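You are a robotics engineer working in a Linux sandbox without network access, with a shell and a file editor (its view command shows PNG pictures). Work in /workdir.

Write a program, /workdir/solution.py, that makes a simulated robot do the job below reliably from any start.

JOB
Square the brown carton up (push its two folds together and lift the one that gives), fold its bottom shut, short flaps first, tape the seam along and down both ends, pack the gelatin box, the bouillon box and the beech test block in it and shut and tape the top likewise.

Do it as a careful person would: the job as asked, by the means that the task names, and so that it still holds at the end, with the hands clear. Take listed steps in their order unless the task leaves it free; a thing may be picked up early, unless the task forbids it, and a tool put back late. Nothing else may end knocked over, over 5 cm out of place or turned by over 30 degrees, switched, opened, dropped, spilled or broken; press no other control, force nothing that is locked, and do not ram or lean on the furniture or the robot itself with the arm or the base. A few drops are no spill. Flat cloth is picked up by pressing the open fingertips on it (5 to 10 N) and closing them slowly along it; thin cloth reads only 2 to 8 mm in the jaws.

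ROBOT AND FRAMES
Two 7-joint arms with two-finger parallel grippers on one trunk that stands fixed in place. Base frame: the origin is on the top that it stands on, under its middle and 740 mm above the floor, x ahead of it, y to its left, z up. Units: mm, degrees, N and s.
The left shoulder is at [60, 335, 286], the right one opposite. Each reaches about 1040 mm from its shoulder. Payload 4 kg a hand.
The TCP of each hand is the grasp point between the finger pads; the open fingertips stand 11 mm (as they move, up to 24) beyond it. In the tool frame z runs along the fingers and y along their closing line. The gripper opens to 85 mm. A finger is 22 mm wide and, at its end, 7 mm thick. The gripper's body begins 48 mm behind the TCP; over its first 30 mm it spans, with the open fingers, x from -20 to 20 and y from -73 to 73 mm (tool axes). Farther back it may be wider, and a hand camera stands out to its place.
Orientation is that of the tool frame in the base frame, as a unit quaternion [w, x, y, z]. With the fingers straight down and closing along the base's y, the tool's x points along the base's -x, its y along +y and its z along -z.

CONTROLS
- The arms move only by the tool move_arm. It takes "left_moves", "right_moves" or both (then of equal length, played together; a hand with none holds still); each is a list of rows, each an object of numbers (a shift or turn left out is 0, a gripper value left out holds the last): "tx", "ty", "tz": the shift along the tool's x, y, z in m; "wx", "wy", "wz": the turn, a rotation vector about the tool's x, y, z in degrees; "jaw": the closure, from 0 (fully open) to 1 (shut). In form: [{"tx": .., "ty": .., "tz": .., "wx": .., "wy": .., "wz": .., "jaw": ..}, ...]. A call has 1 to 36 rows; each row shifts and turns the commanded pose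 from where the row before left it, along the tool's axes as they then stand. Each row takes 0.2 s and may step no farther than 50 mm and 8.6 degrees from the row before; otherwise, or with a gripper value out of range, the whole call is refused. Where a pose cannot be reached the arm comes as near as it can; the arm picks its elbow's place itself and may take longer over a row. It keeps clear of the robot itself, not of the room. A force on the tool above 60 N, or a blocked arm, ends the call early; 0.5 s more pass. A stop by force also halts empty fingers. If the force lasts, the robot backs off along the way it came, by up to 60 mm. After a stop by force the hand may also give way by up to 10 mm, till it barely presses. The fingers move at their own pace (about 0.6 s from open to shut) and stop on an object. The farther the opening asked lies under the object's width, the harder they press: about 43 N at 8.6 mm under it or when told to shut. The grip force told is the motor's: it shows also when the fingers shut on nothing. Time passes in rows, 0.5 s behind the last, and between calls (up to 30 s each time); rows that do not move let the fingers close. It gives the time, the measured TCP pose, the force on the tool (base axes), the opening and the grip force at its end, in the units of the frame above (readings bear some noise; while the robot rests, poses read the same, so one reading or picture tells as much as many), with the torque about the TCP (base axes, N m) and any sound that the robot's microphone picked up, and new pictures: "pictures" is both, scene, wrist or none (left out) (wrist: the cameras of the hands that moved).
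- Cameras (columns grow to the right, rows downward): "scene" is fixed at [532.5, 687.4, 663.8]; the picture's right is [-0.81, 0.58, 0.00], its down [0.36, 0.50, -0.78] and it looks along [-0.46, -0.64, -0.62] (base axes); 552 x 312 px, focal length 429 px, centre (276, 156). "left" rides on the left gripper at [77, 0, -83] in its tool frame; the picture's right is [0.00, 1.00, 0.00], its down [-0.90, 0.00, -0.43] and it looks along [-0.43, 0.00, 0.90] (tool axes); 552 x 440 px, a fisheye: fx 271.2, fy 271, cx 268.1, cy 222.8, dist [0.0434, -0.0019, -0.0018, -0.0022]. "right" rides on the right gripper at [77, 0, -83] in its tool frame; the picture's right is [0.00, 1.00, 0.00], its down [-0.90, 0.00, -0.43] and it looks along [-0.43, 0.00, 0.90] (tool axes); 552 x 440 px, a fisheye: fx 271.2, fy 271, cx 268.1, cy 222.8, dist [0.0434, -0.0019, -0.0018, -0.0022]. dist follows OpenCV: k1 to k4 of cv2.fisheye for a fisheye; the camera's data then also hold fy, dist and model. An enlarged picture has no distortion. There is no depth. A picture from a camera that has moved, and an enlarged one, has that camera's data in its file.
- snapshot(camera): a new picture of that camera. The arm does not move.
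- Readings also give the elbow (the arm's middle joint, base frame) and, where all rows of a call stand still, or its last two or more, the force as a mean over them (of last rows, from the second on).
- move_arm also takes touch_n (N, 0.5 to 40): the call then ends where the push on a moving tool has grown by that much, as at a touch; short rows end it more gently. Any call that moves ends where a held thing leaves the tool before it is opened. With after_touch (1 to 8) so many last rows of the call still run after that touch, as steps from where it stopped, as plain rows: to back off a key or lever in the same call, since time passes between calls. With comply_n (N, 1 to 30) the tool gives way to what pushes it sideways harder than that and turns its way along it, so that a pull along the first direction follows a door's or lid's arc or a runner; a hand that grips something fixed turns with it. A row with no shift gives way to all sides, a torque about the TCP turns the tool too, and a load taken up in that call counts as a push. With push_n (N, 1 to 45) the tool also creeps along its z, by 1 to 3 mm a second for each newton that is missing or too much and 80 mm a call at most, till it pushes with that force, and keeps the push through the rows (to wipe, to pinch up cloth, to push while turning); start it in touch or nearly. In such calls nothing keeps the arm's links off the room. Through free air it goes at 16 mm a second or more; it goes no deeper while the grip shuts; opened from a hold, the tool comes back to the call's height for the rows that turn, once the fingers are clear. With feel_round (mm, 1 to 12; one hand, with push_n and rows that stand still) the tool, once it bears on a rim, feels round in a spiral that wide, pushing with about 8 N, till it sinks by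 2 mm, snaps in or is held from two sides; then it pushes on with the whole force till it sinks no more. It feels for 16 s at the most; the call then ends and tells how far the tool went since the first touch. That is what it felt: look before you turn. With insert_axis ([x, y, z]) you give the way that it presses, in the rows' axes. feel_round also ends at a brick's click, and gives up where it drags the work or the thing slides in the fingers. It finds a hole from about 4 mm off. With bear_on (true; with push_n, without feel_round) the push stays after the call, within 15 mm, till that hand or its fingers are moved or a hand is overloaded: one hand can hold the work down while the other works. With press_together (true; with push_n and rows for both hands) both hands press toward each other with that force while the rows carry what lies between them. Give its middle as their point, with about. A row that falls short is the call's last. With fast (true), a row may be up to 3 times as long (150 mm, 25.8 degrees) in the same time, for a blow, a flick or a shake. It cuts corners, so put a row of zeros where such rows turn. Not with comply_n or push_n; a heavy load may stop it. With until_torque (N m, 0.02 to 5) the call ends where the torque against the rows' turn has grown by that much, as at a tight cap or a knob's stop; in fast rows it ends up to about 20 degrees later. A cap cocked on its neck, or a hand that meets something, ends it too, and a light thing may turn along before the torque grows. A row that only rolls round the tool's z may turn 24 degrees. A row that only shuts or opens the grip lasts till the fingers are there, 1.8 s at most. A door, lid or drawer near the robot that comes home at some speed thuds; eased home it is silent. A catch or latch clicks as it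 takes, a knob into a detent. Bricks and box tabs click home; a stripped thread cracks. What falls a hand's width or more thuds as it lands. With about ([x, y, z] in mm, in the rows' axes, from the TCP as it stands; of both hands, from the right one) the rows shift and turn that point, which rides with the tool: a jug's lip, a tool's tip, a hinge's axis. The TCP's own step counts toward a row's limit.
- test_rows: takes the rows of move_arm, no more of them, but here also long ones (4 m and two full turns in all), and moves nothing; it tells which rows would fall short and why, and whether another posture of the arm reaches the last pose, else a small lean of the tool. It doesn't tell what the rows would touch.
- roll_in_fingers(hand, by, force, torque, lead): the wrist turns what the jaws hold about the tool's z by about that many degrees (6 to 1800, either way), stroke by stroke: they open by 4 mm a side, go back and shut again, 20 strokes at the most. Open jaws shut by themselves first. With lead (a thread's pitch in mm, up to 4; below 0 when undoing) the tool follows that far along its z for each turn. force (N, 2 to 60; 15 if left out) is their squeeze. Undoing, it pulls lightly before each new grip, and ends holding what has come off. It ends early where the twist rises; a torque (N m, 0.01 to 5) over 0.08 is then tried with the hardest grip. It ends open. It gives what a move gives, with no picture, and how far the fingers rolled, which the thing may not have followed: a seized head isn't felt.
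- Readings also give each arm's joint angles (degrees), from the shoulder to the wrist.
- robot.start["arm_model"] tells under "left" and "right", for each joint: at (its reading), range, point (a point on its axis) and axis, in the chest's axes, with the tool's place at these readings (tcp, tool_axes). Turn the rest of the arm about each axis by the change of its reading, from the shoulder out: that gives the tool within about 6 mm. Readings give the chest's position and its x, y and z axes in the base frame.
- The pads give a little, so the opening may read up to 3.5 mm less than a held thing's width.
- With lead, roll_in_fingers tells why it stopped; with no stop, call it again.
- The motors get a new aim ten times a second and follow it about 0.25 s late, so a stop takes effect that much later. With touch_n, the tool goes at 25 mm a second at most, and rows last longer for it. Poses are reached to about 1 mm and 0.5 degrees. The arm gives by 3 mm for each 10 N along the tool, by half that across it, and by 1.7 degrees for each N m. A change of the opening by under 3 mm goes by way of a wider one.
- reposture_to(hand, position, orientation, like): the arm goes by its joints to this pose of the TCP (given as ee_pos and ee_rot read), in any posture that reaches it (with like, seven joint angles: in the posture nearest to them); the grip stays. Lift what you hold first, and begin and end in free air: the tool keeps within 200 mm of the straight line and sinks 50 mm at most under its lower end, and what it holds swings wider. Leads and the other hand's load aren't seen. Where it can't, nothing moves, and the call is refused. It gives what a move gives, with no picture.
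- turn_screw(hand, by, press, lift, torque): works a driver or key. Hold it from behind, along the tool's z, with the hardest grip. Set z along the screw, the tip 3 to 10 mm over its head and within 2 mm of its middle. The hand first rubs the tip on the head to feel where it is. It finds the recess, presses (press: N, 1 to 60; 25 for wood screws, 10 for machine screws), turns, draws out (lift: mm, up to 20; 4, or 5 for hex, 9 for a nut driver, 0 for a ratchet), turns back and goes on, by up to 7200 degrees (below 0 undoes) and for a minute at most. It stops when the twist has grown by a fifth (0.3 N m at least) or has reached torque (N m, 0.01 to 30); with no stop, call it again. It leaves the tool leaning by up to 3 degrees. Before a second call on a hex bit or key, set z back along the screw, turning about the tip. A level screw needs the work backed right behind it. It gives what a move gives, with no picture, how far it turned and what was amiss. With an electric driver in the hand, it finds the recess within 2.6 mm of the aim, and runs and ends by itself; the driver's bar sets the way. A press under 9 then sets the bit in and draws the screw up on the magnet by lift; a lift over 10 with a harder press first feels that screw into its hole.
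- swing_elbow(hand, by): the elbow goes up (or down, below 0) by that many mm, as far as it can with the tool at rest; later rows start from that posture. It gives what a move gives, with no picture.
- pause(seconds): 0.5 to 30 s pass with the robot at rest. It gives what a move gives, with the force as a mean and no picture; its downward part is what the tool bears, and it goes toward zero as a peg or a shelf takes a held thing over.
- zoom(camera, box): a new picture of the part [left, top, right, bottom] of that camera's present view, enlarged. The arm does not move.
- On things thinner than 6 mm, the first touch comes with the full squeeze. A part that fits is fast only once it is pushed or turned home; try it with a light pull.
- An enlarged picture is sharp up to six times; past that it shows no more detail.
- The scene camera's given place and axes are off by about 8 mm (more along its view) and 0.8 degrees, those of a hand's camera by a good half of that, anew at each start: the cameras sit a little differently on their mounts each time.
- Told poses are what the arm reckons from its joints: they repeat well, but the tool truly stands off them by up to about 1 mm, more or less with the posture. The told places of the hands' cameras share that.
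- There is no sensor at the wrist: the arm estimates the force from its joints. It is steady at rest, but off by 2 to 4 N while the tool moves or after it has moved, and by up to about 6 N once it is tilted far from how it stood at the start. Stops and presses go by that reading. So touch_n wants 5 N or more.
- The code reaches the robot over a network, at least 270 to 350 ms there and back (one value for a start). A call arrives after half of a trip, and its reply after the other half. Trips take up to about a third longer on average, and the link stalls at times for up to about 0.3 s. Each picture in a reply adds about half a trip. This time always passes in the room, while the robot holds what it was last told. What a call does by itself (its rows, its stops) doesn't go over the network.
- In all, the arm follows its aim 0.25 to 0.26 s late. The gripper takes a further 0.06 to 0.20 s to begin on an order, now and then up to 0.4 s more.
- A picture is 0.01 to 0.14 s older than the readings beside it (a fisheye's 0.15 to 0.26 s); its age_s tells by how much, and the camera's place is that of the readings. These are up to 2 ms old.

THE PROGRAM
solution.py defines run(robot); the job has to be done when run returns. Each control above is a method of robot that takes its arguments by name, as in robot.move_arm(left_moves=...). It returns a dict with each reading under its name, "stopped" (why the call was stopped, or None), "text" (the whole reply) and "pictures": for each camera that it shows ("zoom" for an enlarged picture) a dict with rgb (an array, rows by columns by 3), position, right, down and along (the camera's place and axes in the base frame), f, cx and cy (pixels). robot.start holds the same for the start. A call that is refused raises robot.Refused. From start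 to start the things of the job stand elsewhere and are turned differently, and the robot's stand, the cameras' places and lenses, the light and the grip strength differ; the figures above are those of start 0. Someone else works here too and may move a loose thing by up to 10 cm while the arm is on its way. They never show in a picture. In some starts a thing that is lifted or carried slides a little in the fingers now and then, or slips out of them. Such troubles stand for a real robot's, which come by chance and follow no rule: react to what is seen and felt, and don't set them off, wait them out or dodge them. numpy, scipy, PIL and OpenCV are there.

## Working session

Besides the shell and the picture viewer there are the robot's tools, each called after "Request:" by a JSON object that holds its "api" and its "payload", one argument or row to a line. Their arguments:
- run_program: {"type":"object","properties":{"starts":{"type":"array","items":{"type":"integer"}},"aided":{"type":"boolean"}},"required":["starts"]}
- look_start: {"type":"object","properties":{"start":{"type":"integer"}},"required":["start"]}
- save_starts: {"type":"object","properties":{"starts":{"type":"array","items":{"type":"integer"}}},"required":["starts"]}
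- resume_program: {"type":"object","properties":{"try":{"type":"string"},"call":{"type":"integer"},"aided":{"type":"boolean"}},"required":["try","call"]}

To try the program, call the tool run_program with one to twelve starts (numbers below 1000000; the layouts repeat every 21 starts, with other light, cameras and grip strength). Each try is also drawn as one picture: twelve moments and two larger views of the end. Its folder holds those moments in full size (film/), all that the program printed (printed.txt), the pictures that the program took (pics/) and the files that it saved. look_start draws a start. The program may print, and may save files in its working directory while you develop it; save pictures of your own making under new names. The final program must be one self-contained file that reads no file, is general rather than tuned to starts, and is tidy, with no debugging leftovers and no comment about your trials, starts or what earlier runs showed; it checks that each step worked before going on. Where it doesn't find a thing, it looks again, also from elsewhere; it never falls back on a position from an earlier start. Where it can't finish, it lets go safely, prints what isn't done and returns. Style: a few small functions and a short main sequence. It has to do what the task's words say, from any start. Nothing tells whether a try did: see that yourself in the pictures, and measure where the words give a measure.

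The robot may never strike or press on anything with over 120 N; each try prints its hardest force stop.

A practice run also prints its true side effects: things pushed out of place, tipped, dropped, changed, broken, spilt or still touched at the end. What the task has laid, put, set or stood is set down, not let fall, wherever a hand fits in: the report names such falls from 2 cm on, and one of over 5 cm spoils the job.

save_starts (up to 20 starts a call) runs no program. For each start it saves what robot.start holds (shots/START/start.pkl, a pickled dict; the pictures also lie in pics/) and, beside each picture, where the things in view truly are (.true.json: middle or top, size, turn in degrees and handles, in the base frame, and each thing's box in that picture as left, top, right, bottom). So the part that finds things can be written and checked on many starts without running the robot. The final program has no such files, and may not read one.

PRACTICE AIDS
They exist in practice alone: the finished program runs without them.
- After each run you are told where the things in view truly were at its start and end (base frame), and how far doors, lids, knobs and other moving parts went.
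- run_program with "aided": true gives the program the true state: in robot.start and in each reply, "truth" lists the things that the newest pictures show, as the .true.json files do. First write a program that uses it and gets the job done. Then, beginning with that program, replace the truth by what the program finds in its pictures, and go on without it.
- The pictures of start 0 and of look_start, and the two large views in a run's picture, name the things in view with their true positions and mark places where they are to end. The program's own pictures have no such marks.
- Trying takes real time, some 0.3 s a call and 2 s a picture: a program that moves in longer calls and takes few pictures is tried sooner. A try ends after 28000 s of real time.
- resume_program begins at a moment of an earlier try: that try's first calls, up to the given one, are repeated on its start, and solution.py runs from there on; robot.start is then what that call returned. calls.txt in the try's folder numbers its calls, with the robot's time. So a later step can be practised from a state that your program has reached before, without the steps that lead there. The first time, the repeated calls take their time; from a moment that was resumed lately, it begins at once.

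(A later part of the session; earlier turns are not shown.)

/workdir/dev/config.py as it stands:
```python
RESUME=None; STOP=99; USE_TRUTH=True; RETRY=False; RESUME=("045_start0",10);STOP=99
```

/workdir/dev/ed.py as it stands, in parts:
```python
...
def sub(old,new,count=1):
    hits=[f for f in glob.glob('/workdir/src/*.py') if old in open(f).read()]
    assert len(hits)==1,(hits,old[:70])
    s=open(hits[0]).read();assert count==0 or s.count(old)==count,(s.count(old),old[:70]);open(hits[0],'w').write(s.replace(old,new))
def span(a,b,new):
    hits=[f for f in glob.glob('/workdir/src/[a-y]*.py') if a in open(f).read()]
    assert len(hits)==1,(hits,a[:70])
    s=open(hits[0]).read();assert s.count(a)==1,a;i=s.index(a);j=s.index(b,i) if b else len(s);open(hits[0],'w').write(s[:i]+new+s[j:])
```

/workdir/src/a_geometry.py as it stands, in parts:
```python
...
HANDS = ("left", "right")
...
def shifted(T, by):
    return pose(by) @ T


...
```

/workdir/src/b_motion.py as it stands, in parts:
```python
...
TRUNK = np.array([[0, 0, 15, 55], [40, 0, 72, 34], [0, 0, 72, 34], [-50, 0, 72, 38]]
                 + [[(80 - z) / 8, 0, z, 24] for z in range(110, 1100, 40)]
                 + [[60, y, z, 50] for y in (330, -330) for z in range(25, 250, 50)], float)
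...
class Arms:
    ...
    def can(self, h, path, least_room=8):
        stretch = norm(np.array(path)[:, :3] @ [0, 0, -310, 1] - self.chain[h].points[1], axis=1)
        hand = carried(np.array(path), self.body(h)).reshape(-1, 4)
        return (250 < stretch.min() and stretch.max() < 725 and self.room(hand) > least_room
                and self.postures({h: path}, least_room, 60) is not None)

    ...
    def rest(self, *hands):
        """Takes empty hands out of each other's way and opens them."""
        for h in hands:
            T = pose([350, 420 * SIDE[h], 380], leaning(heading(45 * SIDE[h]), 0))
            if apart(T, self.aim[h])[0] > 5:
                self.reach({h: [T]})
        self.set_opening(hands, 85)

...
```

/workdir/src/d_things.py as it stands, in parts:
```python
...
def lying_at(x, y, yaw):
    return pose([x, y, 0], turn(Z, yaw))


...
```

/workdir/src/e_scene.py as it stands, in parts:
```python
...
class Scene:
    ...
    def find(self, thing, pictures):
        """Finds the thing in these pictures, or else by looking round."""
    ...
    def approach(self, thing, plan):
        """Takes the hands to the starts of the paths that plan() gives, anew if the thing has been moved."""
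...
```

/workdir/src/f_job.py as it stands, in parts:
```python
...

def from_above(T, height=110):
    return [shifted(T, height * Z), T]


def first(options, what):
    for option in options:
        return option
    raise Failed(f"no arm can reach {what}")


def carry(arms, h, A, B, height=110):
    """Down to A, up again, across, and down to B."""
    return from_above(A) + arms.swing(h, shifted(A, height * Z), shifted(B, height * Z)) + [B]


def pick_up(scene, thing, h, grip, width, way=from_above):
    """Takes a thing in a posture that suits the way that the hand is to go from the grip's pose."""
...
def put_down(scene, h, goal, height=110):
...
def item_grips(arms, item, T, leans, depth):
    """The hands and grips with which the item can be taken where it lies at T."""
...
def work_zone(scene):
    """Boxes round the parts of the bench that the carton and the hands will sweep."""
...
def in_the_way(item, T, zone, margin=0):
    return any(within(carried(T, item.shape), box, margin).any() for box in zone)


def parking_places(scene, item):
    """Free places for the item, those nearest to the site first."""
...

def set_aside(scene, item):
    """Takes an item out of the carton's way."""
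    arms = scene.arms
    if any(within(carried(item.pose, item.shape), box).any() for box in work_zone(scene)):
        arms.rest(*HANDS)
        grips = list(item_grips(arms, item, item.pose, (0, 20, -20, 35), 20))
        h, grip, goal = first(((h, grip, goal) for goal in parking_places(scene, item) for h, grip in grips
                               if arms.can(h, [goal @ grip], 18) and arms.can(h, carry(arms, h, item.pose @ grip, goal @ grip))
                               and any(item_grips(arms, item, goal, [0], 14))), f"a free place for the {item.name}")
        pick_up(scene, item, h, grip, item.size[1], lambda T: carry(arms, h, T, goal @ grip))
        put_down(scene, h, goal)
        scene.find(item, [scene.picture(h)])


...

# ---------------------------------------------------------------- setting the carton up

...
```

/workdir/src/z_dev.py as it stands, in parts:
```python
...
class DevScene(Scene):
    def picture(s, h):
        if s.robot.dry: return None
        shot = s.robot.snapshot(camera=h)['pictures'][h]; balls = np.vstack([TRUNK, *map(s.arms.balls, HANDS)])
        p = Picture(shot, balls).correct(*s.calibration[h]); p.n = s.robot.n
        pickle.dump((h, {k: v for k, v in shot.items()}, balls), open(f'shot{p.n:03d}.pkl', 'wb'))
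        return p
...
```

```bash
cd /workdir && cat src/c_vision.py src/d_things.py src/e_scene.py
```

```text
# ---------------------------------------------------------------- pictures

FOCAL, WIDE, HIGH = 240, 760, 520                # the distortion-free picture
RAYS = unit(np.dstack([*np.meshgrid(np.arange(WIDE) - WIDE / 2, np.arange(HIGH) - HIGH / 2),
                       np.full((HIGH, WIDE), FOCAL)])).astype(np.float32)
PIXELS = np.arange(HIGH * WIDE).reshape(HIGH, WIDE)
CAMERA = pose([77, 0, -83], axes([-0.4305, 0, 0.9026], Y))
TINTS = {"bench": (-0.10, 0.07), "brown": (0.22, -0.35), "green": (-0.22, -0.20),   # log red/green, log blue/green
         "purple": (0.16, 0.26), "red": (0.90, -0.17), "amber": (0.50, -0.80)}
FLOOR_TINT = (0.11, -0.19)


def view(eye, target, up):
    """The tool pose that has the hand's camera at eye and shows the target above the fingers."""
    along = np.subtract(target, eye)
    return pose(eye, axes(along, np.cross(along, up)) @ turn(X, -10)) @ inv(CAMERA)


class Picture:
    """A hand camera's picture, freed of the fisheye's distortion and of its colour cast."""

    def __init__(self, shot, robot_balls):
        self.told = self.pose = pose(shot["position"], axes(shot["along"], shot["right"]))
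        angle = np.arccos(RAYS[..., 2])
        scale = np.polyval([*shot["dist"][::-1], 1], angle ** 2) / np.sinc(angle / np.pi)
        source = RAYS[..., :2] * scale[..., None] * (shot["f"], shot["fy"]) + (shot["cx"], shot["cy"])
        rgb = cv2.remap(cv2.GaussianBlur(shot["rgb"].astype(np.float32), (0, 0), 0.6),
                        source.astype(np.float32), None, cv2.INTER_LINEAR)
        self.grey = rgb.mean(2).astype(np.uint8)
        self.tint = np.log((rgb[..., ::2] + 4) / (rgb[..., 1:2] + 4))
        self.clear = (rgb.max(2) > 25) & (angle < 1.0)
        for *centre, radius in carried(inv(self.pose), robot_balls).astype(np.float32):
            if norm(centre) > radius:
                self.clear &= RAYS @ np.array(centre) < np.sqrt(norm(centre) ** 2 - radius ** 2)

    def correct(self, mount, cast):
        self.pose, self.tint = self.told @ mount, self.tint - np.float32(cast)
        return self

    def votes(self, colours):
        """1 where a pixel has one of the colours, -1 where it has another, 0 where the robot hides it."""
        off = {name: norm(self.tint - np.float32(tint), axis=2) for name, tint in TINTS.items()}
        own = np.min([off.pop(name) for name in colours], 0)
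        other = np.min(list(off.values()), 0)
        floor = np.uint8(norm(self.tint - np.float32(FLOOR_TINT), axis=2) < np.minimum(own, other))
        floor = cv2.morphologyEx(floor, cv2.MORPH_OPEN, np.ones((4, 4)))
        return np.clip(3 * (other - own) / (other + own), -1, 1.0 - 2 * floor) * self.clear

    def pixels(self, points):
        local = (points - self.pose[:3, 3]) @ self.pose[:3, :3]
        return local[..., :2] * FOCAL / np.maximum(local[..., 2:], 10) + (WIDE / 2, HIGH / 2)

    def sample(self, image, points):
        return cv2.remap(image.astype(np.float32), self.pixels(points).astype(np.float32), None, cv2.INTER_LINEAR)

    def cover(self, image, solids):
        """The pixels of the image that these convex solids would cover."""
        pixels = self.pixels(solids)
        low = np.clip(pixels.min((0, 1)), 0, (WIDE - 1, HIGH - 1)).astype(int)
        high = np.clip(pixels.max((0, 1)) + 2, 1, (WIDE, HIGH)).astype(int)
        mask = np.zeros((high - low)[::-1], np.uint8)
        for outline in ((pixels - low) * 16).astype(np.int32):
            cv2.fillConvexPoly(mask, cv2.convexHull(outline), 1, shift=4)
        return image[low[1]:high[1], low[0]:high[0]][mask.view(bool)]


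def mount_error(pictures):
    """How a camera sits off its told place: rays to the same detail from two places have to meet."""
    sift, matcher, pairs = cv2.SIFT_create(contrastThreshold=0.015), cv2.BFMatcher(), []
    details = [(p, *sift.detectAndCompute(p.grey, p.clear.astype(np.uint8))) for p in pictures]
    for (one, spots, codes), (two, other_spots, other_codes) in itertools.combinations(details, 2):
        pairs += [((one.told, two.told), (spots[a.queryIdx].pt, other_spots[a.trainIdx].pt))
                  for a, b in matcher.knnMatch(codes, other_codes, 2) if a.distance < 0.75 * b.distance]
    places, pixels = map(np.array, zip(*pairs))
    rays = unit(np.insert(pixels - 0.25 - (WIDE / 2, HIGH / 2), 2, FOCAL, axis=2))

    def mount(x):
        return pose(3 * x[:3], Rotation.from_rotvec(0.3 * x[3:], degrees=True).as_matrix())

    def misses(x):
        T = places @ mount(x)
        way = unit(T[:, 1, :3, 3] - T[:, 0, :3, 3])
        a, b = np.cross(way, (T[..., :3, :3] @ rays[..., None])[..., 0].swapaxes(0, 1))
        return FOCAL * (np.cross(a, b) * way).sum(1) / np.hypot(norm(a, axis=1), norm(b, axis=1))

    x = np.zeros(6)
    for limit in (3, 1, 0.5):
        x = least_squares(lambda x: np.r_[limit * np.arctan(misses(x) / limit), 0.4 * x], x).x
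    return mount(x)


def climb(score, x, steps, halvings):
    """Pattern search for the highest score. Returns its place."""
    x, best = np.array(x, float), score(np.array(x, float))
    single = np.diag(steps)[np.nonzero(steps)]
    pairs = [a + sign * b for a, b in itertools.combinations(single[:4], 2) for sign in (1, -1)]
    moves = np.vstack([single, *pairs])
    for scale in 0.5 ** np.arange(halvings + 1):
        before = None
        while best != before:
            before = best
            for move in np.vstack([moves, -moves]) * scale:
                while (value := score(x + move)) > best:
                    best, x = value, x + move
    return x


# ---------------------------------------------------------------- things

CORNERS = np.array(list(itertools.product((-1, 1), repeat=3)))
LENGTH, WIDTH, DEPTH, FLAP, BOARD = 220, 150, 101, 76, 4     # the carton's inner size, flaps and thickness


def slab(centre, size):
    return np.add(centre, CORNERS * size / 2)


def lying_at(x, y, yaw):
    return pose([x, y, 0], turn(Z, yaw))


class Thing:
    """Something made of convex solids. Its origin is on the bench, its x axis along its length."""

    form = give = np.zeros(0)                                # what bends in it, and the steps to try that in

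    def __init__(self, name, colours, shape=None):
        self.name, self.colours, self.shape, self.pose = name, colours, np.array(shape), None

    def solids(self, form):
        return self.shape

    def bounds(self):
        points = self.solids(self.form).reshape(-1, 3)
        return (points.max(0) + points.min(0)) / 2, (points.max(0) - points.min(0)) / 2

    def box(self):
        centre, half = self.bounds()
        return self.pose @ pose(centre), half

    def balls(self):
        """A row of balls along each solid."""
        return np.array([[*centre, norm(s[0] - s[3]) / 2] for s in self.solids(self.form)
                         for centre in np.linspace(s[:4].mean(0), s[4:].mean(0), 7)[1::2]])


class Item(Thing):
    """A box to pack. The fingers close on its y sides; slot is its place in the carton."""

    def __init__(self, name, colour, size, slot):
        super().__init__(name, [colour], [slab(size[2] / 2 * Z, size)])
        self.size, self.slot = size, slot


class Gun(Thing):
    """The tape gun on its side, from the middle of its handle."""

    ROLLER = pose([228.3, -34.1, 29], turn(Z, 53))           # x toward the blade, z along the axle
    ROLLER_RADIUS = 12.5

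    def __init__(self):
        roll = [carried(lying_at(123, 26, yaw), slab(29 * Z, [103, 34, 48])) for yaw in range(0, 180, 36)]
        nose = carried(lying_at(205, -20, -35), slab(29 * Z, [70, 8, 48]))
        super().__init__("tape gun", ["red", "amber"], [slab(29 * Z, [130, 22, 26]), *roll, nose])


class Carton(Thing):
    """Its form is the angle between its walls and the angles of its upper short and long flaps."""

    def __init__(self):
        super().__init__("carton", ["brown", "amber"])
        self.stance, self.form = "lying", np.array([2.0, 0, 0])

    @property
    def give(self):
        return [4, 0, 0 if self.stance == "lying" else 8]

    @property
    def rim(self):
        """The height of the upper long flaps' folds."""
        return DEPTH + (2.5 if self.stance == "upright" else FLAP)

    def low_fold(self):
        """The middle of the fold that stays on the bench while the lying carton is opened."""
        return self.pose[:3, 3] - (LENGTH + WIDTH * cos(self.form[0])) / 2 * self.pose[:3, 0]

    def open_to(self, angle):
        self.pose = self.pose @ pose(WIDTH / 2 * (cos(angle) - cos(self.form[0])) * X)
        self.form = np.array([angle, 0.0, 0.0])

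    def solids(self, form):
        side, end = WIDTH / 2 * heading(max(form[0], 2)), LENGTH / 2 * X
        corners, rim, panels = [end - side, end + side, side - end, -end - side], self.rim * Z, []
        for a, b, flap in zip(corners, corners[1:] + corners[:1], [*form[1:]] * 2):
            out = unit([b[1] - a[1], a[0] - b[0], 0])
            panels += [[a, b - a, rim, BOARD * out],
                       [a + rim, b - a, FLAP * (Z * cos(flap) - out * sin(flap)), BOARD * out]]
        if self.stance == "upright":
            panels.append([corners[3], 2 * end, 2 * side, BOARD * Z])
        solids = np.c_[np.ones(8), CORNERS > 0] @ np.array(panels)
        if self.stance == "lying":
            return solids[..., [0, 2, 1]] + [0, -FLAP - DEPTH / 2, side[1] + BOARD]
        return solids


# ---------------------------------------------------------------- finding things

CELL = 8
GRID = np.dstack([*np.mgrid[-960:960:CELL, -960:960:CELL], np.zeros((1920 // CELL,) * 2)])
SURVEY = [([200, 180, 560], [60, 150, 0], -X),               # eye, target and up of the left hand's views
          ([220, 60, 450], [100, 380, 0], -Y),
          ([330, 370, 450], [120, 90, 0], X - Y),
          ([420, 200, 440], [130, 130, 0], X + Y)]


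def survey_views(h):
    return [view(*np.array(row) * [1, SIDE[h], 1]) for row in SURVEY]


def without_specks(mask, least_width):
    disc = cv2.getStructuringElement(cv2.MORPH_ELLIPSE, (least_width // CELL | 1,) * 2)
    return cv2.morphologyEx(np.uint8(mask), cv2.MORPH_OPEN, disc)


def largest_patch(mask):
    _, labels, stats, _ = cv2.connectedComponentsWithStats(without_specks(mask, 100))
    return labels == 1 + np.argmax(np.r_[stats[1:, cv2.CC_STAT_AREA], 0])


def within(points, box, margin=0):
    """Which points lie over or under a level box."""
    T, half = box
    return (np.abs(carried(inv(T), points))[..., :2] < half[:2] + margin).all(-1)


def spanning(T, low, high):
    """The box between two corners in the frame T."""
    return T @ pose(np.add(low, high) / 2), np.abs(np.subtract(high, low)) / 2


def leaning_board(T, left, right, front):
    return spanning(T @ pose(front * Y, turn(X, -22)), [left, 0, 0], [right, 250, 305])


class Scene:
    """Knows where the bench and the things are, and looks for them with the hands' cameras."""

    def __init__(self, robot):
        self.robot, self.arms = robot, Arms(robot)
        self.carton, self.gun = Carton(), Gun()
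        self.items = [Item("gelatin box", "purple", [85, 54, 30], lying_at(-32, -23, 90)),
                      Item("bouillon box", "green", [75, 46, 32], lying_at(33, -25, 90)),
                      Item("beech test block", "brown", [40, 60, 35], lying_at(0, 47, -90))]
        self.arms.things = [self.carton, self.gun, *self.items]
        self.calibration = {h: (np.eye(4), 0) for h in HANDS}
        self.bench = self.open_bench = self.site = self.gun_hand = None

    def picture(self, h):
        shot = self.robot.snapshot(camera=h)["pictures"][h]
        return Picture(shot, np.vstack([TRUNK, *map(self.arms.balls, HANDS)])).correct(*self.calibration[h])

    def picture_from(self, h, T):
        self.arms.reach({h: [T]})
        return self.picture(h)

    def survey(self):
        """Calibrates both cameras, maps the bench, finds the things and picks the place to work at."""
        arms, pictures = self.arms, []
        arms.furniture = [(pose(out * (reach + 1000)), np.array([1000, 1000, height])) for out, reach, height in
                          ((X, 610, 2000), (-X, 90, 2000), (Y, 700, 2000), (-Y, 700, 2000), (X, 380, 280))]
        arms.move({h: shifted(arms.aim[h], (400 - arms.aim[h][2, 3]) * Z) for h in HANDS})
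        for h in sorted(HANDS, key=lambda h: SIDE[h] * arms.aim[h][1, 3]):
            arms.rest(OTHER[h])
            own = [self.picture_from(h, T) for T in survey_views(h)]
            near = (norm(GRID - 100 * X, axis=2) < 280) & (own[0].sample(own[0].clear, GRID) == 1)
            tints = own[0].sample(own[0].tint, GRID)[near]
            bluer_half = tints[np.argsort(tints @ [1, -1])[:len(tints) // 2]]
            self.calibration[h] = mount_error(own), np.median(bluer_half, 0) - TINTS["bench"]
            pictures += [p.correct(*self.calibration[h]) for p in own]
        self.take_stock(pictures)

    def take_stock(self, pictures):
        self.map_bench(pictures)
        for thing in self.arms.things:
            self.find(thing, pictures)
        self.gun_hand = "left" if self.gun.pose[1, 3] > 0 else "right"
        self.site = lying_at(230, -88, 0) if self.gun_hand == "left" else lying_at(236, 88, -90)

    def map_bench(self, pictures):
        """Finds the bench and the instruction board on it. Behind and beside the bench the arms keep out."""
        def share(masks):
            seen = np.sum([p.sample(mask & p.clear, GRID) for p, mask in zip(pictures, masks)], 0)
            return seen / np.maximum(looks, 1)

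        looks = np.sum([p.sample(p.clear, GRID) for p in pictures], 0)
        blue, brown = share(p.tint @ [-1, 1] > 0.1 for p in pictures), share(p.votes(["brown"]) > 0 for p in pictures)
        top = without_specks(cv2.morphologyEx(np.uint8(blue > 0.5), cv2.MORPH_CLOSE, np.ones((3, 3))), 110) > 0
        centre, size, angle = cv2.minAreaRect(GRID[top][:, :2].astype(np.float32))
        T, (long, short) = lying_at(*centre, angle + 90 * (size[0] < size[1])), np.sort(size)[::-1] / 2
        self.bench = T, np.array([long, short, 0])
        card = largest_patch(within(GRID, self.bench) & (brown > 0.7))
        board = GRID[largest_patch(within(GRID, self.bench, -20) & (blue < 0.35) & (looks > 0.9) & ~card)]
        T = T @ lying_at(0, 0, 180 * (carried(inv(T), GRID[card])[:, 1].mean() > 0))     # y toward the wall
        far = np.sign(T[:3, 0] @ T[:3, 3])
        self.arms.furniture = [spanning(T, [-2000, short, 0], [2000, 2000, 2000]),
                               spanning(T, [far * long, -2000, 0], [far * 2000, 2000, 2000]),
                               spanning(T, [-far * (long + 150), -2000, 0], [-far * 2000, 0, 45]),
                               leaning_board(T, -far * (long + 255), -far * 2000, 50)]
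        self.open_bench = within(GRID, self.bench)
        if len(board):
            def front(frame):
                points = carried(inv(frame), board)
                return points[points[:, 1] < points[:, 1].min() + 50]

            T = max((T @ lying_at(0, 0, yaw) for yaw in range(-30, 31, 2)), key=lambda frame: len(front(frame)))
            (left, y, _), (right, _, _) = front(T).min(0) - CELL, front(T).max(0) + CELL
            self.arms.furniture.append(leaning_board(T, left, right, y))
            self.open_bench &= ~within(GRID, spanning(T, [left - 20, y - 20, 0], [right + 20, 2000, 0]))

    def votes(self, thing, picture):
        """The picture's votes for the thing, without those of the pixels that other things account for."""
        votes = picture.votes(thing.colours)
        for other in self.arms.standing():
            if other is not thing:
                solids = carried(other.pose, other.solids(other.form) * [1.04, 1.04, 1])
                votes.flat[picture.cover(PIXELS, solids)] = 0
        return votes

    def fit(self, thing, pictures, guesses):
        """Fits the thing's outline to its colours in the pictures. Returns its pose and form, or None."""
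        votes = [self.votes(thing, p) for p in pictures]

        def covered(x, grown=1):
            solids = carried(lying_at(*x[:3]), thing.solids(x[3:]) * [grown, grown, 1])
            return np.concatenate([p.cover(v, solids) for p, v in zip(pictures, votes)])

        def score(x):
            return covered(x).sum() - 5 * np.abs(x[3:] - thing.form).sum()

        steps = [8, 8, 4, *thing.give]
        starts = sorted((np.r_[T[:2, 3], bearing(T[:3, 0]), thing.form] for T in guesses), key=score)
        x = climb(score, max((climb(score, x, steps, 0) for x in starts[-3:]), key=score), steps, 4)
        inner, outer = covered(x), covered(x, 1.4)
        filled = (inner > 0).sum() / max(100, (inner != 0).sum())
        spilt = ((outer > 0.8).sum() - (inner > 0.8).sum()) / max(100, (outer != 0).sum() - (inner != 0).sum())
        self.quality = filled, spilt
        return (lying_at(*x[:3]), x[3:]) if filled > 0.5 and spilt < 0.5 else None

    def likely_poses(self, thing, pictures):
        """Poses round the spot of the bench that looks most like the thing."""
        centre, half = thing.bounds()
        votes = np.array([p.sample(self.votes(thing, p), GRID + centre[2] * Z) for p in pictures])
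        share = np.maximum(votes, 0).sum(0) / (np.abs(votes).sum(0) + 0.1) * self.open_bench
        spread = np.sqrt(half[0] * half[1]) / CELL
        blob = cv2.GaussianBlur(share, (0, 0), 0.6 * spread) - 1.3 * cv2.GaussianBlur(share, (0, 0), 1.6 * spread)
        x, y, _ = GRID.reshape(-1, 3)[blob.argmax()]
        return [lying_at(x, y, yaw) @ pose(-centre) for yaw in range(0, 360, 20)]

    def recognise(self, thing, pictures):
        """Looks for the thing in these pictures, first where it was. Returns whether it is there."""
        found = thing.pose is not None and self.fit(thing, pictures, [thing.pose])
        if not found:
            found = self.fit(thing, pictures, self.likely_poses(thing, pictures))
            if found and thing is self.carton and found[1][0] < 15:
                found = self.slots_first(found[0], pictures), found[1]
        if found:
            thing.pose, thing.form = found
        return bool(found)

    @staticmethod
    def slots_first(T, pictures):
        """Turns the flat carton's pose so that x points from the slots in its upper layer to the fold that gives."""
        lines = np.array([[[x, y, 12] for y in np.r_[-115:-60:5, 65:120:5]] for x in np.arange(-12, 13) - (LENGTH - WIDTH) / 2])

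        def darkness(T):
            greys = [np.median(p.sample(p.grey, carried(T, lines)), axis=1) for p in pictures
                     if p.sample(p.clear, carried(T, lines)).mean() > 0.9]
            return np.mean([np.median(grey) - grey.min() for grey in greys] or 0)

        return max((T, T @ lying_at(0, 0, 180)), key=darkness)

    def find(self, thing, pictures):
        """Finds the thing in these pictures, or else by looking round."""
        if self.recognise(thing, pictures):
            return
        for h in HANDS:
            if h not in self.arms.held:
                self.arms.rest(OTHER[h])
                if self.recognise(thing, [self.picture_from(h, T) for T in survey_views(h)]):
                    return
        raise Failed(f"the {thing.name} is nowhere to be seen")

    def look_at_carton(self):
        """Finds the carton from both sides, or with the one hand that is free."""
        centre, pictures = self.site[:3, 3], []
        for h in sorted(set(HANDS) - set(self.arms.held), key=lambda h: SIDE[h] * self.arms.aim[h][1, 3]):
            out = np.array([110, 240 * SIDE[h], 0])
            pictures.append(self.picture_from(h, view(centre + out + 500 * Z, centre + 80 * Z, out)))
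        self.find(self.carton, pictures)
        return pictures

    def approach(self, thing, plan):
        """Takes the hands to the starts of the paths that plan() gives, anew if the thing has been moved."""
        for _ in range(4):
            paths, before = plan(), thing.box()[0]
            self.arms.reach(paths)
            self.find(thing, [self.picture(h) for h in paths])
            distance, angle = apart(before, thing.box()[0])
            if distance < 20 and angle < 15:
                return plan()
            if thing is self.carton:
                self.look_at_carton()
        raise Failed(f"the {thing.name} does not stay in its place")
```

```bash
cd /workdir && cat src/z_dev.py dev/mk.sh dev/lg.sh dev/park.py dev/dry2.py dev/ed.py; ls runs | tail -30
```

```text
# ---- development wrapper (never part of the final file)
import pickle, time, glob, traceback
np.set_printoptions(precision=1, suppress=True, linewidth=190)
exec(open('/workdir/dev/config.py').read())
class Spy:
    def __init__(s, robot):
        s.r, s.start, s.n, s.truth, s.fresh, s.Refused = robot, robot.start, 0, {}, set(), robot.Refused
        s.dry = robot.__class__.__name__ == 'Dry'
        s.log = open('/tmp/log.txt' if s.dry else 'log.txt', 'w', buffering=1)
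    def say(s, *a): print(*a, file=s.log)
    def move_arm(s, **kw):
        s.n += 1; r = s.r.move_arm(**kw)
        extra = [l[:90] for l in r['text'].split('\n') if l and not l.startswith(('left_', 'right_', 'chest', 'clock', 'pictures')) and 'joints allow' not in l]
        s.say(f"  #{s.n} t={r['clock']:.0f}", *[f"{h[0]}{np.array(r[h+'_ee_pos'])} F{np.round(r[h+'_ft_force']).astype(int)} w={r[h+'_grip_width']}/{r[h+'_finger_force']:.0f}" for h in HANDS if h + '_moves' in kw], *extra)
        return r
    def reposture_to(s, **kw):
        try: r = s.r.reposture_to(**kw)
        except s.Refused as e: s.say('  REFUSED', kw['hand'], np.round(kw['position']), np.round(kw['like']), e); raise
        s.n += 1; h = kw['hand']; q = np.array(r[h + '_joint angles'])
        s.say(f"  #{s.n} t={r['clock']:.0f} hop {h[0]}{np.round(r[h+'_ee_pos']).astype(int)} q={q.round().astype(int)} off={np.abs(q-kw['like']).max():.0f}", r['stopped'] or '')
        return r
    def snapshot(s, camera):
        s.n += 1; r = s.r.snapshot(camera=camera)
        for t in r.get('truth') or []: s.truth[t['name'].replace('brown carton', 'c').strip()] = dict(t, n=s.n)
        return r
def true_state(spy, thing, since):
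    t = {k: v for k, v in spy.truth.items() if v['n'] >= since}
    if isinstance(thing, Item) and thing.name in t:
        v = t[thing.name]; yaw = v['yaw'] + 90 * (thing.size[0] < thing.size[1])
        if thing.pose is not None: yaw += 180 * (heading(yaw) @ thing.pose[:3, 0] < 0)
        return lying_at(*v['centre'][:2], yaw), thing.form
    if isinstance(thing, Gun) and 'red tape gun' in t:
        v = t['red tape gun']; return lying_at(*v['centre'][:2], v['yaw']) @ pose([-89.2, -18.4, 0]), thing.form
    if isinstance(thing, Carton) and 'c' in t:
        A = spy.truth; v = t['c']; c = np.array(v['centre'], float)
        walls = sorted([(A[k]['n'], 180 - A[k]['now'] if 'back' in k else A[k]['now']) for k in A if k.endswith('wall')])
        a = walls[-1][1] if walls else thing.form[0]
        if thing.stance == 'lying': return lying_at(*c[:2], v['yaw']) @ pose(75 * cos(a) * X), np.array([a, 0, 0])
        end = 'top' if thing.stance == 'upright' else 'bottom'; sg = 1 if end == 'top' else -1
        flaps = [np.mean([A[k]['now'] for k in (f'c {w} {end} flap' for w in ws) if k in t] or [thing.form[i + 1]]) for i, ws in enumerate((('left', 'right'), ('front', 'back')))]
        T = lying_at(*c[:2], v['yaw']); sg = np.sign((inv(T) @ thing.pose)[1, 3])
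        T = T @ pose([75 * cos(a), sg * (75 * sin(a) + 2), 0])
        return T @ lying_at(0, 0, 180 * (T[:3, 0] @ thing.pose[:3, 0] < 0)), np.array([a if sg > 0 else 180 - a, *flaps])
class DevScene(Scene):
    def picture(s, h):
        if s.robot.dry: return None
        shot = s.robot.snapshot(camera=h)['pictures'][h]; balls = np.vstack([TRUNK, *map(s.arms.balls, HANDS)])
        p = Picture(shot, balls).correct(*s.calibration[h]); p.n = s.robot.n
        pickle.dump((h, {k: v for k, v in shot.items()}, balls), open(f'shot{p.n:03d}.pkl', 'wb'))
        return p
    def recognise(s, thing, pictures):
        if s.robot.dry: return True
        before = thing.pose, thing.form.copy(); t0 = time.process_time()
        ok = Scene.recognise(s, thing, pictures); seen = thing.pose, thing.form
        if before[0] is not None: thing.pose, thing.form = before
        true = true_state(s.robot, thing, min(p.n for p in pictures)); thing.pose, thing.form = seen
        msg = f"see {thing.name} {[p.n for p in pictures]} ok={ok} q={np.round(s.quality,2).tolist()} {time.process_time()-t0:.1f}s"
        if ok: msg += f" at {thing.pose[:2,3]} {bearing(thing.pose[:3,0]):.1f} {thing.form}"
        if true and ok: D = inv(true[0]) @ thing.pose; msg += f" ERR {D[:2,3]} {bearing(D[:3,0]):.1f} true form {true[1]}"
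        s.robot.say(msg)
        s.cases.append(dict(name=thing.name, stance=getattr(thing, 'stance', None), before=before, true=true, shots=[p.n for p in pictures], step=s.step))
        if USE_TRUTH and true: thing.pose, thing.form = true; return True
        if USE_TRUTH and before[0] is not None: thing.pose, thing.form = before; return True
        return ok
def state_of(scene):
    a = scene.arms
    return dict(n=scene.robot.n, reply={k: v for k, v in a.reply.items() if k not in ('pictures', 'truth')}, aim=a.aim, furniture=a.furniture, truth=scene.robot.truth,
                things=[(t.pose, t.form, getattr(t, 'stance', None), t in a.things) for t in [scene.carton, scene.gun, *scene.items]],
                start={k: v for k, v in scene.robot.start.items() if k not in ('pictures', 'truth')},
                scene={k: getattr(scene, k) for k in ('calibration', 'bench', 'open_bench', 'site', 'gun_hand')})
def restore(spy, st):
    spy.start, spy.n, spy.truth = st['start'], st['n'], st['truth']; scene = DevScene(spy); a = scene.arms
    a.reply, a.aim, a.furniture = st['reply'], dict(st['aim']), st['furniture']; scene.__dict__.update(st['scene'])
    for t, (T, form, stance, there) in zip(list(a.things), st['things']):
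        t.pose, t.form = T, form
        if stance: t.stance = stance
        if not there: a.things.remove(t)
    return scene
def run(robot, resume=None, stop=None):
    resume, stop = resume or RESUME, stop or STOP
    spy = Spy(robot); k0 = 0; t0 = time.time()
    if resume:
        k0 = resume[1]; scene = restore(spy, pickle.load(open(glob.glob(f'/workdir/runs/{resume[0]}')[0] + f'/state{k0:02d}.pkl', 'rb')))
    else: scene = DevScene(spy)
    scene.cases = []
    for k, (name, step) in enumerate([*steps(scene), ('end', None)]):
        if k < k0: continue
        if not spy.dry: pickle.dump(state_of(scene), open(f'state{k:02d}.pkl', 'wb'))
        if k >= stop or not step: break
        scene.step = k; spy.say(f"STEP {k} {name}: call {spy.n} clock {scene.arms.reply['clock']:.0f} real {time.time()-t0:.0f}")
        try: (attempt(scene, step) if RETRY else step(scene))
        except Exception as e:
            spy.say(traceback.format_exc(limit=-4)); print('FAILED', k, name, repr(e)[:200]); break
        finally:
            if not spy.dry: pickle.dump(scene.cases, open('cases.pkl', 'wb'))
    print('reached', k, 'call', spy.n, 'clock', round(scene.arms.reply['clock']), 'real', round(time.time() - t0))
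#!/bin/bash
# mk.sh 'RESUME=..;STOP=..'  -> development build
cd /workdir; echo "RESUME=None; STOP=99; USE_TRUTH=True; RETRY=False; $1" > dev/config.py; cat src/*.py > solution.py; python3 -m py_compile solution.py
#!/bin/bash
# lg.sh RUN [from-step] : compact log
d=$(ls -d /workdir/runs/$1* | tail -1); sed -n "/STEP ${2:-}/,\$p" $d/log.txt | grep -v ' hop .*off=[0-9] $' | grep -vE '^ +(File|try:|~|\^|raise|return)|^Traceback|^$' | sed -E 's/stopped in row ([0-9]+) \((.)[a-z]* hand\): the force on the tool changed.*/TOUCH \2\1/; s/true form/true/; s/ +/ /g; s/\[ /[/g; s/ \]/]/g; s/ok=True //; s/ [0-9.]+s at/ at/' | cut -c1-190
import sys;sys.path.insert(0,'/workdir/dev')
import dry2
from dry2 import *
top=[0];_hop=Arms.hop
def hop(s,h,T,q):
    if h in s.held: top[0]=max(top[0],T[2,3])
    return _hop(s,h,T,q)
Arms.hop=hop
_put=dry2.put_down
def put(scene,h,goal,*a):
    t,g=scene.arms.held[h];p=t.pose[:2,3].round().astype(int);top[0]=0;_put(scene,h,goal,*a)
    print(f"| {t.name[:3]} {h[0]}{np.degrees(np.arccos(-g[2,2])):.0f} {p}>{goal[:2,3].round().astype(int)} z{top[0]:.0f}",end=' ')
dry2.put_down=put
for d in sorted(sum((glob.glob('/workdir/runs/'+g) for g in sys.argv[2:]),[])):
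    st=pickle.load(open(d+'/state01.pkl','rb'));print(d[-7:],end=' ')
    run(Dry(st['start'],st['reply']),(d.split('/')[-1],1),int(sys.argv[1]))
"""python3 dev/dry2.py RUNGLOB STEP [STOP]  |  python3 dev/dry2.py survey START"""
import sys,glob,pickle
for f in sorted(glob.glob('/workdir/src/*.py')): exec(compile(open(f).read(),f,'exec'))
class Dry:
    class Refused(Exception): pass
    def __init__(s,start,reply):
        s.start=start;s.s=dict(reply,text='',stopped=None);s.ch={h:Chain(start['arm_model'][h],np.array(start['chest position'])) for h in HANDS}
    def set(s,h,q,T):
        *v,w=Rotation.from_matrix(T[:3,:3]).as_quat();s.s[h+'_joint angles']=list(q);s.s[h+'_ee_pos']=list(T[:3,3]);s.s[h+'_ee_rot']=[w,*v]
    def move_arm(s,**kw):
        s.s['text']=''
        for h in HANDS:
            rows=kw.get(h+'_moves')
            if not rows: continue
            w,*v=s.s[h+'_ee_rot'];T=pose(s.s[h+'_ee_pos'],Rotation.from_quat([*v,w]).as_matrix());q=np.array([s.s[h+'_joint angles']])
            for r in rows:
                T=T@pose([1000*r.get(k,0) for k in('tx','ty','tz')],Rotation.from_rotvec([r.get(k,0) for k in('wx','wy','wz')],degrees=True).as_matrix())
                q,ok=s.ch[h].solve(T,q,30)
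                if not ok[0]: s.s['text']=f'!!!! {h} SHORT'
                if 'jaw' in r:
                    s.s[h+'_grip_width']=round(85*(1-r['jaw']),1);f=sys._getframe()
                    while f:
                        if f.f_code.co_name=='pick_up' and s.s[h+'_grip_width']<f.f_locals['width']: s.s[h+'_grip_width']=f.f_locals['width'];s.s[h+'_finger_force']=10
                        f=f.f_back
            s.set(h,q[0],T);n=len(rows)
        s.s['clock']+=0.2*n+0.8
        B=[s.ch[h].balls(np.array([s.s[h+'_joint angles']]),hand_balls(s.s[h+'_grip_width']))[0] for h in HANDS]
        g=min(ball_gap(*B),*[ball_gap(b[3:],TRUNK) for b in B])
        if g<10: s.s['text']+=f' !!!! gap {g:.0f}'
        return dict(s.s)
    def reposture_to(s,hand,position,orientation,like):
        s.s['clock']+=1.5+np.abs(np.array(like)-s.s[hand+'_joint angles']).max()/35
        w,*v=orientation;s.set(hand,like,pose(position,Rotation.from_quat([*v,w]).as_matrix()));return dict(s.s)
def give(s,h): return np.array([0,8*SIDE[h],6.])
Arms.give=give
def press(self,x,z,tilt,normal): self.arms.move({self.h:self.tool(x,z,tilt)},step=5,angle=3)
Taping.press=press
_reach=Arms.reach
def reach(s,paths):
    try: return _reach(s,paths)
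    except Failed:
      for h,path in paths.items():
        path=subdivided([path],40,10)[0]
        ch=s.chain[h];seeds=np.random.RandomState(1).uniform(ch.low,ch.high,(200,7))*0.8;runs=ch.follow(path,seeds)
        print('WHY',h,'runs',len(runs),'stretch',norm(np.array(path)[:,:3]@[0,0,-310,1]-ch.points[1],axis=1).round()[::max(1,len(path)//10)])
        if not len(runs): print('   prefix',[(k,len(ch.follow(path[:k],seeds))) for k in range(1,len(path)+1,max(1,len(path)//8))])
        else:
            res=[]
            for r in runs:
                B=ch.balls(r,s.body(h));res.append([ball_gap(B[:,3:],TRUNK).min(),ball_gap(B[:,3:],s.balls(OTHER[h])).min(),ball_gap(B[:,11:],B[:,:4]).min(),ball_gap(B[:,12:24],B[:,4:9]).min(),*[box_gap(B[:,1:],*b).min() for b in s.furniture],min(box_gap(B[:,1:12],*b).min() for b in [t.box() for t in s.standing()]),(B[:,:12,2]-B[:,:12,3]).min()])
            print('   trunk other self self2 furn*5 things table',np.round(max(res,key=min)))
      raise
Arms.reach=reach
if __name__=='__main__':
  if sys.argv[1]=='survey':
    for k in sys.argv[2:]:
        st=pickle.load(open(f'/workdir/shots/{k}/start.pkl','rb'));spy=Spy(Dry(st,st));arms=Arms(spy);t0=time.time()
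        arms.furniture = [(pose(out * (reach + 1000)), np.array([1000, 1000, height])) for out, reach, height in
                          ((X, 610, 2000), (-X, 90, 2000), (Y, 700, 2000), (-Y, 700, 2000), (X, 380, 280))]
        arms.move({h: shifted(arms.aim[h], (400 - arms.aim[h][2, 3]) * Z) for h in HANDS})
        for h in sorted(HANDS, key=lambda h: SIDE[h] * arms.aim[h][1, 3]):
            arms.rest(OTHER[h])
            for T in survey_views(h): arms.reach(h,[T])
        print(k,spy.n,arms.reply['clock'],time.time()-t0)
  else:
    for d in sorted(glob.glob('/workdir/runs/'+sys.argv[1])):
        k=int(sys.argv[2]);st=pickle.load(open(d+f'/state{k:02d}.pkl','rb'));print(d,end=' ')
        run(Dry(st['start'],st['reply']),(d.split('/')[-1],k),int(sys.argv[3]) if len(sys.argv)>3 else 99)
        print(*[l[:170] for l in open('/tmp/log.txt') if '!!!!' in l][:4],end='')
import glob
def sub(old,new,count=1):
    hits=[f for f in glob.glob('/workdir/src/*.py') if old in open(f).read()]
    assert len(hits)==1,(hits,old[:70])
    s=open(hits[0]).read();assert count==0 or s.count(old)==count,(s.count(old),old[:70]);open(hits[0],'w').write(s.replace(old,new))
def span(a,b,new):
    hits=[f for f in glob.glob('/workdir/src/[a-y]*.py') if a in open(f).read()]
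    assert len(hits)==1,(hits,a[:70])
    s=open(hits[0]).read();assert s.count(a)==1,a;i=s.index(a);j=s.index(b,i) if b else len(s);open(hits[0],'w').write(s[:i]+new+s[j:])
035_start9
036_start0
036_start12
036_start14
036_start16
036_start19
036_start2
036_start3
036_start9
037_start0
038_start0
039_start0
040_start0
041_start0
042_start1
042_start10
042_start11
042_start13
042_start15
042_start17
042_start18
042_start4
042_start5
042_start6
042_start7
042_start8
043_start0
044_start0
045_start0
046_start0
```

```bash
cd /workdir && sed -n '/STEP 14/,$p' runs/046_start0/log.txt | cut -c1-330 | head -50; grep -h REFUSED runs/04[0-6]*/log.txt runs/036*/log.txt | sed -E 's/.*\] //' | sort | uniq -c
```

```text
STEP 14 pack the bouillon box: call 318 clock 890 real 473
  #319 t=899 hop l[350 420 380] q=[-121  -20  -75   93  -19   92    1] off=2 
  #320 t=900 l[350.2 420.3 379.6] F[ 0  0 -1] w=85.3/0 r[ 349.9 -420.   379.9] F[2 2 0] w=85.3/0
  #321 t=906 hop l[227 126 437] q=[-37 -39 -50  93 -16  94 -17] off=1 
  #322 t=911 hop l[-60 202 520] q=[ 57 -54 -33  92  -4  95 -48] off=15 
  #323 t=916 hop l[-274 -190  334] q=[-27 -50 -93  61 -62  91 -26] off=0 
  #324 t=918 hop l[ -65 -208  148] q=[ -48  -56 -113   76  -51   80  -22] off=1 
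see bouillon box [325] ok=True q=[0.93, 0.0] 0.1s at [ -66.5 -206.5] -45.3 [] ERR [-2.1  0. ] -0.3 true form []
  #326 t=921 l[ -64.8 -208.4   38.1] F[1 0 2] w=78.5/0
  #327 t=923 l[ -64.9 -207.9   38.4] F[0 0 1] w=49.3/0
  #328 t=924 l[ -64.9 -207.9   38.4] F[1 0 1] w=46.2/0
  #329 t=926 l[ -64.8 -207.9   39. ] F[1 0 2] w=44.5/4
  #330 t=928 l[ -64.8 -208.    39.1] F[1 0 4] w=43.2/15
  #331 t=930 l[ -65.1 -207.8  148. ] F[ 0  0 -2] w=43.2/14
  REFUSED left [-228.  -39.  745.] [  13.   -1. -142.   58.   53.   78.   -5.] it found no way there; nothing moved
  #332 t=935 hop l[-205 -120  401] q=[ -15  -30 -122   67   -2   80  -11] off=4 
  REFUSED left [-228.  -39.  745.] [  13.   -1. -142.   58.   53.   78.   -5.] it found no way there; nothing moved
  #333 t=938 hop l[-239  -81  567] q=[   1  -16 -129   62   24   78   -8] off=5 
  REFUSED left [-228.  -39.  745.] [  13.   -1. -142.   58.   53.   78.   -5.] it found no way there; nothing moved
  #334 t=940 hop l[-242  -60  656] q=[   9   -9 -133   60   37   78   -6] off=5 
  REFUSED left [-228.  -39.  745.] [  13.   -1. -142.   58.   53.   78.   -5.] it found no way there; nothing moved
  REFUSED left [-237.  -49.  701.] [  10.   -4. -140.   59.   46.   79.   -6.] it found no way there; nothing moved
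Traceback (most recent call last):
  File "solution.py", line 414, in go
    go((a + b) / 2, b)
    ~~^^^^^^^^^^^^^^^^
  File "solution.py", line 414, in go
    go((a + b) / 2, b)
    ~~^^^^^^^^^^^^^^^^
  File "solution.py", line 413, in go
    go(a, (a + b) / 2)
    ~~^^^^^^^^^^^^^^^^
  File "solution.py", line 412, in go
    raise Failed("an arm finds no way")
<run_path>.Failed: an arm finds no way

      5 it found no way there; nothing moved
```

```bash
cd /workdir && cat > /tmp/e.py <<'EOF'
import sys;sys.path.insert(0,'/workdir/dev')
from ed import *
sub('''[[(80 - z) / 8, 0, z, 24] for z in range(110, 1100, 40)]''','''[[(80 - z) / 8, 0, z, 24 if z < 850 else 90] for z in range(110, 1100, 40)]''')
span('def set_aside(scene, item):','# ---------------------------------------------------------------- setting the carton up','''def ways_to_pack(scene, item, T, carton_pose):
    """The hands, grips and slots that take the item from T into the carton, with the hand's camera over its middle."""
    for h, grip in item_grips(scene.arms, item, T, (0, 10, -10), 14):
        slot = shifted(item.slot, 7 * Z) @ lying_at(0, 0, 180 * (grip[0, 0] < 0))
        if scene.arms.can(h, carry(scene.arms, h, T @ grip, carton_pose @ slot @ grip, OVER_FLAPS)):
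            yield h, grip, slot


def set_aside(scene, item):
    """Takes an item to where it is out of the carton's way and can be packed from, unless it lies so."""
    arms = scene.arms
    if in_the_way(item, item.pose, work_zone(scene)) or not any(ways_to_pack(scene, item, item.pose, scene.site)):
        arms.rest(*HANDS)
        grips = list(item_grips(arms, item, item.pose, (0, 20, -20, 35), 20))
        h, grip, goal = first(((h, grip, goal) for goal in parking_places(scene, item) for h, grip in grips
                               if arms.can(h, [goal @ grip], 18) and arms.can(h, carry(arms, h, item.pose @ grip, goal @ grip))
                               and any(ways_to_pack(scene, item, goal, scene.site))), f"a free place for the {item.name}")
        pick_up(scene, item, h, grip, item.size[1], lambda T: carry(arms, h, T, goal @ grip))
        put_down(scene, h, goal)
        scene.find(item, [scene.picture(h)])


def pack(scene, item):
    arms, carton = scene.arms, scene.carton
    arms.rest(*HANDS)
    if not any(ways_to_pack(scene, item, item.pose, carton.pose)):
        set_aside(scene, item)
    h, grip, slot = first(ways_to_pack(scene, item, item.pose, carton.pose), f"the {item.name}")
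    pick_up(scene, item, h, grip, item.size[1], lambda T: carry(arms, h, T, carton.pose @ slot @ grip, OVER_FLAPS))
    scene.approach(carton, lambda: {h: from_above(carton.pose @ slot @ grip, OVER_FLAPS)})
    put_down(scene, h, carton.pose @ slot, OVER_FLAPS)
    arms.things.remove(item)


''')
sub('''def from_above(T, height=110):''','''OVER_FLAPS = 200


def from_above(T, height=110):''')
EOF
python3 /tmp/e.py && bash dev/mk.sh 'RESUME=("046_start0",14)' && export OMP_NUM_THREADS=1 && (timeout 550 python3 -u dev/park.py 99 '036*' 2>&1 | grep -v -e WHY -e prefix -e 'trunk other' > /tmp/p1.txt & timeout 550 python3 -u dev/park.py 99 '042*' 2>&1 | grep -v -e WHY -e prefix -e 'trunk other' > /tmp/p2.txt; wait); cat /tmp/p1.txt /tmp/p2.txt | sed -E 's/ +/ /g; s/\[ /[/g'
```

```text
_start0 | gel l0 [58 -194]>[16 -160] z140 | bou r35 [163 -244]>[256 -368] z142 | bee l20 [262 -198]>[-48 -208] z145 | tap l45 [178 533]>[178 533] z216 | gel l0 [16 -160]>[198 -111] z243 | bou r10 [256 -368]>[263 -113] z245 | bee l0 [-48 -208]>[230 -41] z248 | tap l45 [178 533]>[178 533] z195 reached 18 call 364 clock 932 real 16
start12 | gel l0 [84 -158]>[400 -96] z140 | bou l0 [301 -28]>[32 -192] z142 | bee r0 [194 -124]>[400 0] z145 | tap l45 [-298 458]>[-298 458] z757 FAILED 13 pack the gelatin box Failed('no arm can reach a free place for the gelatin box')
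reached 13 call 230 clock 647 real 13
FAILED 6 square it up Failed('out of reach for the left and the right arm')
reached 6 call 103 clock 259 real 6
start16 | bou r35 [110 -173]>[256 -368] z142 | bee l0 [254 -210]>[-64 -96] z145 | tap l45 [133 486]>[133 486] z249 | gel l0 [0 -208]>[198 -111] z243 | bou r10 [256 -368]>[263 -113] z245 | bee l0 [-64 -96]>[230 -41] z248 | tap l45 [133 486]>[133 486] z248 reached 18 call 347 clock 892 real 16
start19 | gel l0 [92 -200]>[416 -80] z140 | bou l20 [175 42]>[48 -224] z142 | bee l0 [331 -94]>[0 -128] z145 | tap l45 [-292 527]>[-292 527] z652 | gel r0 [416 -80]>[198 -111] z243 | bou l20 [48 -224]>[416 -96] z378 | bou l0 [416 -96]>[263 -113] z245 | bee l0 [0 -128]>[230 -41] z248 | tap l45 [-292 527]>[-292 527] z281 reached 18 call 387 clock 1010 real 24
FAILED 6 square it up Failed('out of reach for the left and the right arm')
reached 6 call 82 clock 222 real 4
_start3 | gel r0 [280 -80]>[400 -96] z140 | bou r20 [112 -178]>[16 -176] z142 | bee l0 [322 48]>[400 0] z145 | tap l45 [-247 502]>[-247 502] z201 FAILED 13 pack the gelatin box Failed('no arm can reach a free place for the gelatin box')
reached 13 call 250 clock 658 real 12
_start9 | gel l0 [69 -102]>[16 -128] z140 | bou l20 [207 -64]>[0 -240] z142 | bee l20 [209 -169]>[224 -368] z145 | tap l45 [218 476]>[218 476] z245 | gel l0 [16 -128]>[198 -111] z243 | bou l20 [0 -240]>[48 -128] z142 | bou l0 [48 -128]>[263 -113] z245 | bee l10 [224 -368]>[230 -41] z248 | tap l45 [218 476]>[218 476] z194 reached 18 call 385 clock 997 real 16
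_start1 | gel l0 [8 -207]>[16 -160] z140 | bou r20 [244 -247]>[256 -368] z142 | bee l0 [166 -88]>[-48 -208] z145 | tap l45 [180 532]>[180 532] z216 | gel l0 [16 -160]>[198 -111] z243 | bou r10 [256 -368]>[263 -113] z245 | bee l0 [-48 -208]>[230 -41] z248 | tap l45 [180 532]>[180 532] z195 reached 18 call 366 clock 943 real 20
start10 | gel l0 [100 -170]>[400 -96] z140 | bou l20 [196 -2]>[48 -224] z142 | bee l0 [302 76]>[400 0] z145 | tap l45 [-246 502]>[-246 502] z277 FAILED 13 pack the gelatin box Failed('no arm can reach a free place for the gelatin box')
reached 13 call 235 clock 645 real 12
start11 | bou l20 [127 -229]>[-48 -128] z142 | bee l20 [216 -94]>[224 -368] z145 | tap l45 [176 536]>[176 536] z214 | gel l10 [-5 -224]>[198 -111] z243 | bou l0 [-48 -128]>[263 -113] z245 | bee l10 [224 -368]>[230 -41] z248 | tap l45 [176 536]>[176 536] z195 reached 18 call 353 clock 921 real 16
start13 | gel l0 [82 -146]>[400 -96] z140 | bou l20 [154 -77]>[48 -224] z142 | bee l0 [344 4]>[400 0] z145 | tap l45 [-252 504]>[-252 504] z293 FAILED 13 pack the gelatin box Failed('no arm can reach a free place for the gelatin box')
reached 13 call 230 clock 627 real 12
start15 | gel l0 [151 -93]>[16 -160] z140 | bou r20 [252 -159]>[256 -368] z142 | bee l35 [144 -243]>[-32 -224] z145 | tap l45 [179 534]>[179 534] z216 | gel l0 [16 -160]>[198 -111] z243 | bou r10 [256 -368]>[263 -113] z245 | bee l0 [-32 -224]>[64 -128] z145 | bee l10 [64 -128]>[230 -41] z248 | tap l45 [179 534]>[179 534] z195 reached 18 call 376 clock 971 real 19
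start17 | gel l0 [98 -121]>[400 -96] z140 | bou l20 [217 14]>[48 -224] z142 | bee l0 [312 72]>[400 0] z145 | tap l45 [-249 501]>[-249 501] z200 FAILED 13 pack the gelatin box Failed('no arm can reach a free place for the gelatin box')
reached 13 call 239 clock 652 real 11
start18 | gel l0 [132 -175]>[400 -96] z140 | bou l20 [278 -70]>[48 -224] z142 | bee r0 [132 -54]>[400 0] z145 | tap l45 [-248 499]>[-248 499] z292 FAILED 13 pack the gelatin box Failed('no arm can reach a free place for the gelatin box')
reached 13 call 233 clock 636 real 11
_start4 | gel l0 [106 -142]>[400 -96] z140 | bou l20 [256 -90]>[48 -224] z142 | bee l0 [348 48]>[400 0] z145 | tap l45 [-251 506]>[-251 506] z201 FAILED 13 pack the gelatin box Failed('no arm can reach a free place for the gelatin box')
reached 13 call 240 clock 658 real 12
_start5 | gel l0 [93 -117]>[400 -144] z140 | bou r0 [332 -12]>[400 -32] z142 | bee l0 [222 10]>[32 -176] z145 | tap l45 [-252 503]>[-252 503] z262 FAILED 13 pack the gelatin box Failed('no arm can reach a free place for the gelatin box')
reached 13 call 232 clock 652 real 12
_start6 | gel l0 [50 -136]>[16 -160] z140 | bou r35 [191 -244]>[256 -368] z142 | bee l20 [162 -70]>[-32 -224] z145 | tap l45 [179 531]>[179 531] z213 | gel l0 [16 -160]>[198 -111] z243 | bou r10 [256 -368]>[263 -113] z245 | bee l0 [-32 -224]>[64 -128] z145 | bee l10 [64 -128]>[230 -41] z248 | tap l45 [179 531]>[179 531] z195 reached 18 call 370 clock 959 real 19
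_start7 | gel l0 [80 -136]>[400 -96] z140 | bou l20 [188 42]>[48 -224] z142 | bee l0 [326 56]>[400 0] z145 | tap l45 [-246 500]>[-246 500] z200 FAILED 13 pack the gelatin box Failed('no arm can reach a free place for the gelatin box')
reached 13 call 250 clock 673 real 11
_start8 | gel l0 [130 -168]>[400 -96] z140 | bou l20 [168 10]>[48 -224] z142 | bee r0 [232 -69]>[400 0] z145 | tap l45 [-248 502]>[-248 502] z200 FAILED 13 pack the gelatin box Failed('no arm can reach a free place for the gelatin box')
reached 13 call 241 clock 664 real 11
```

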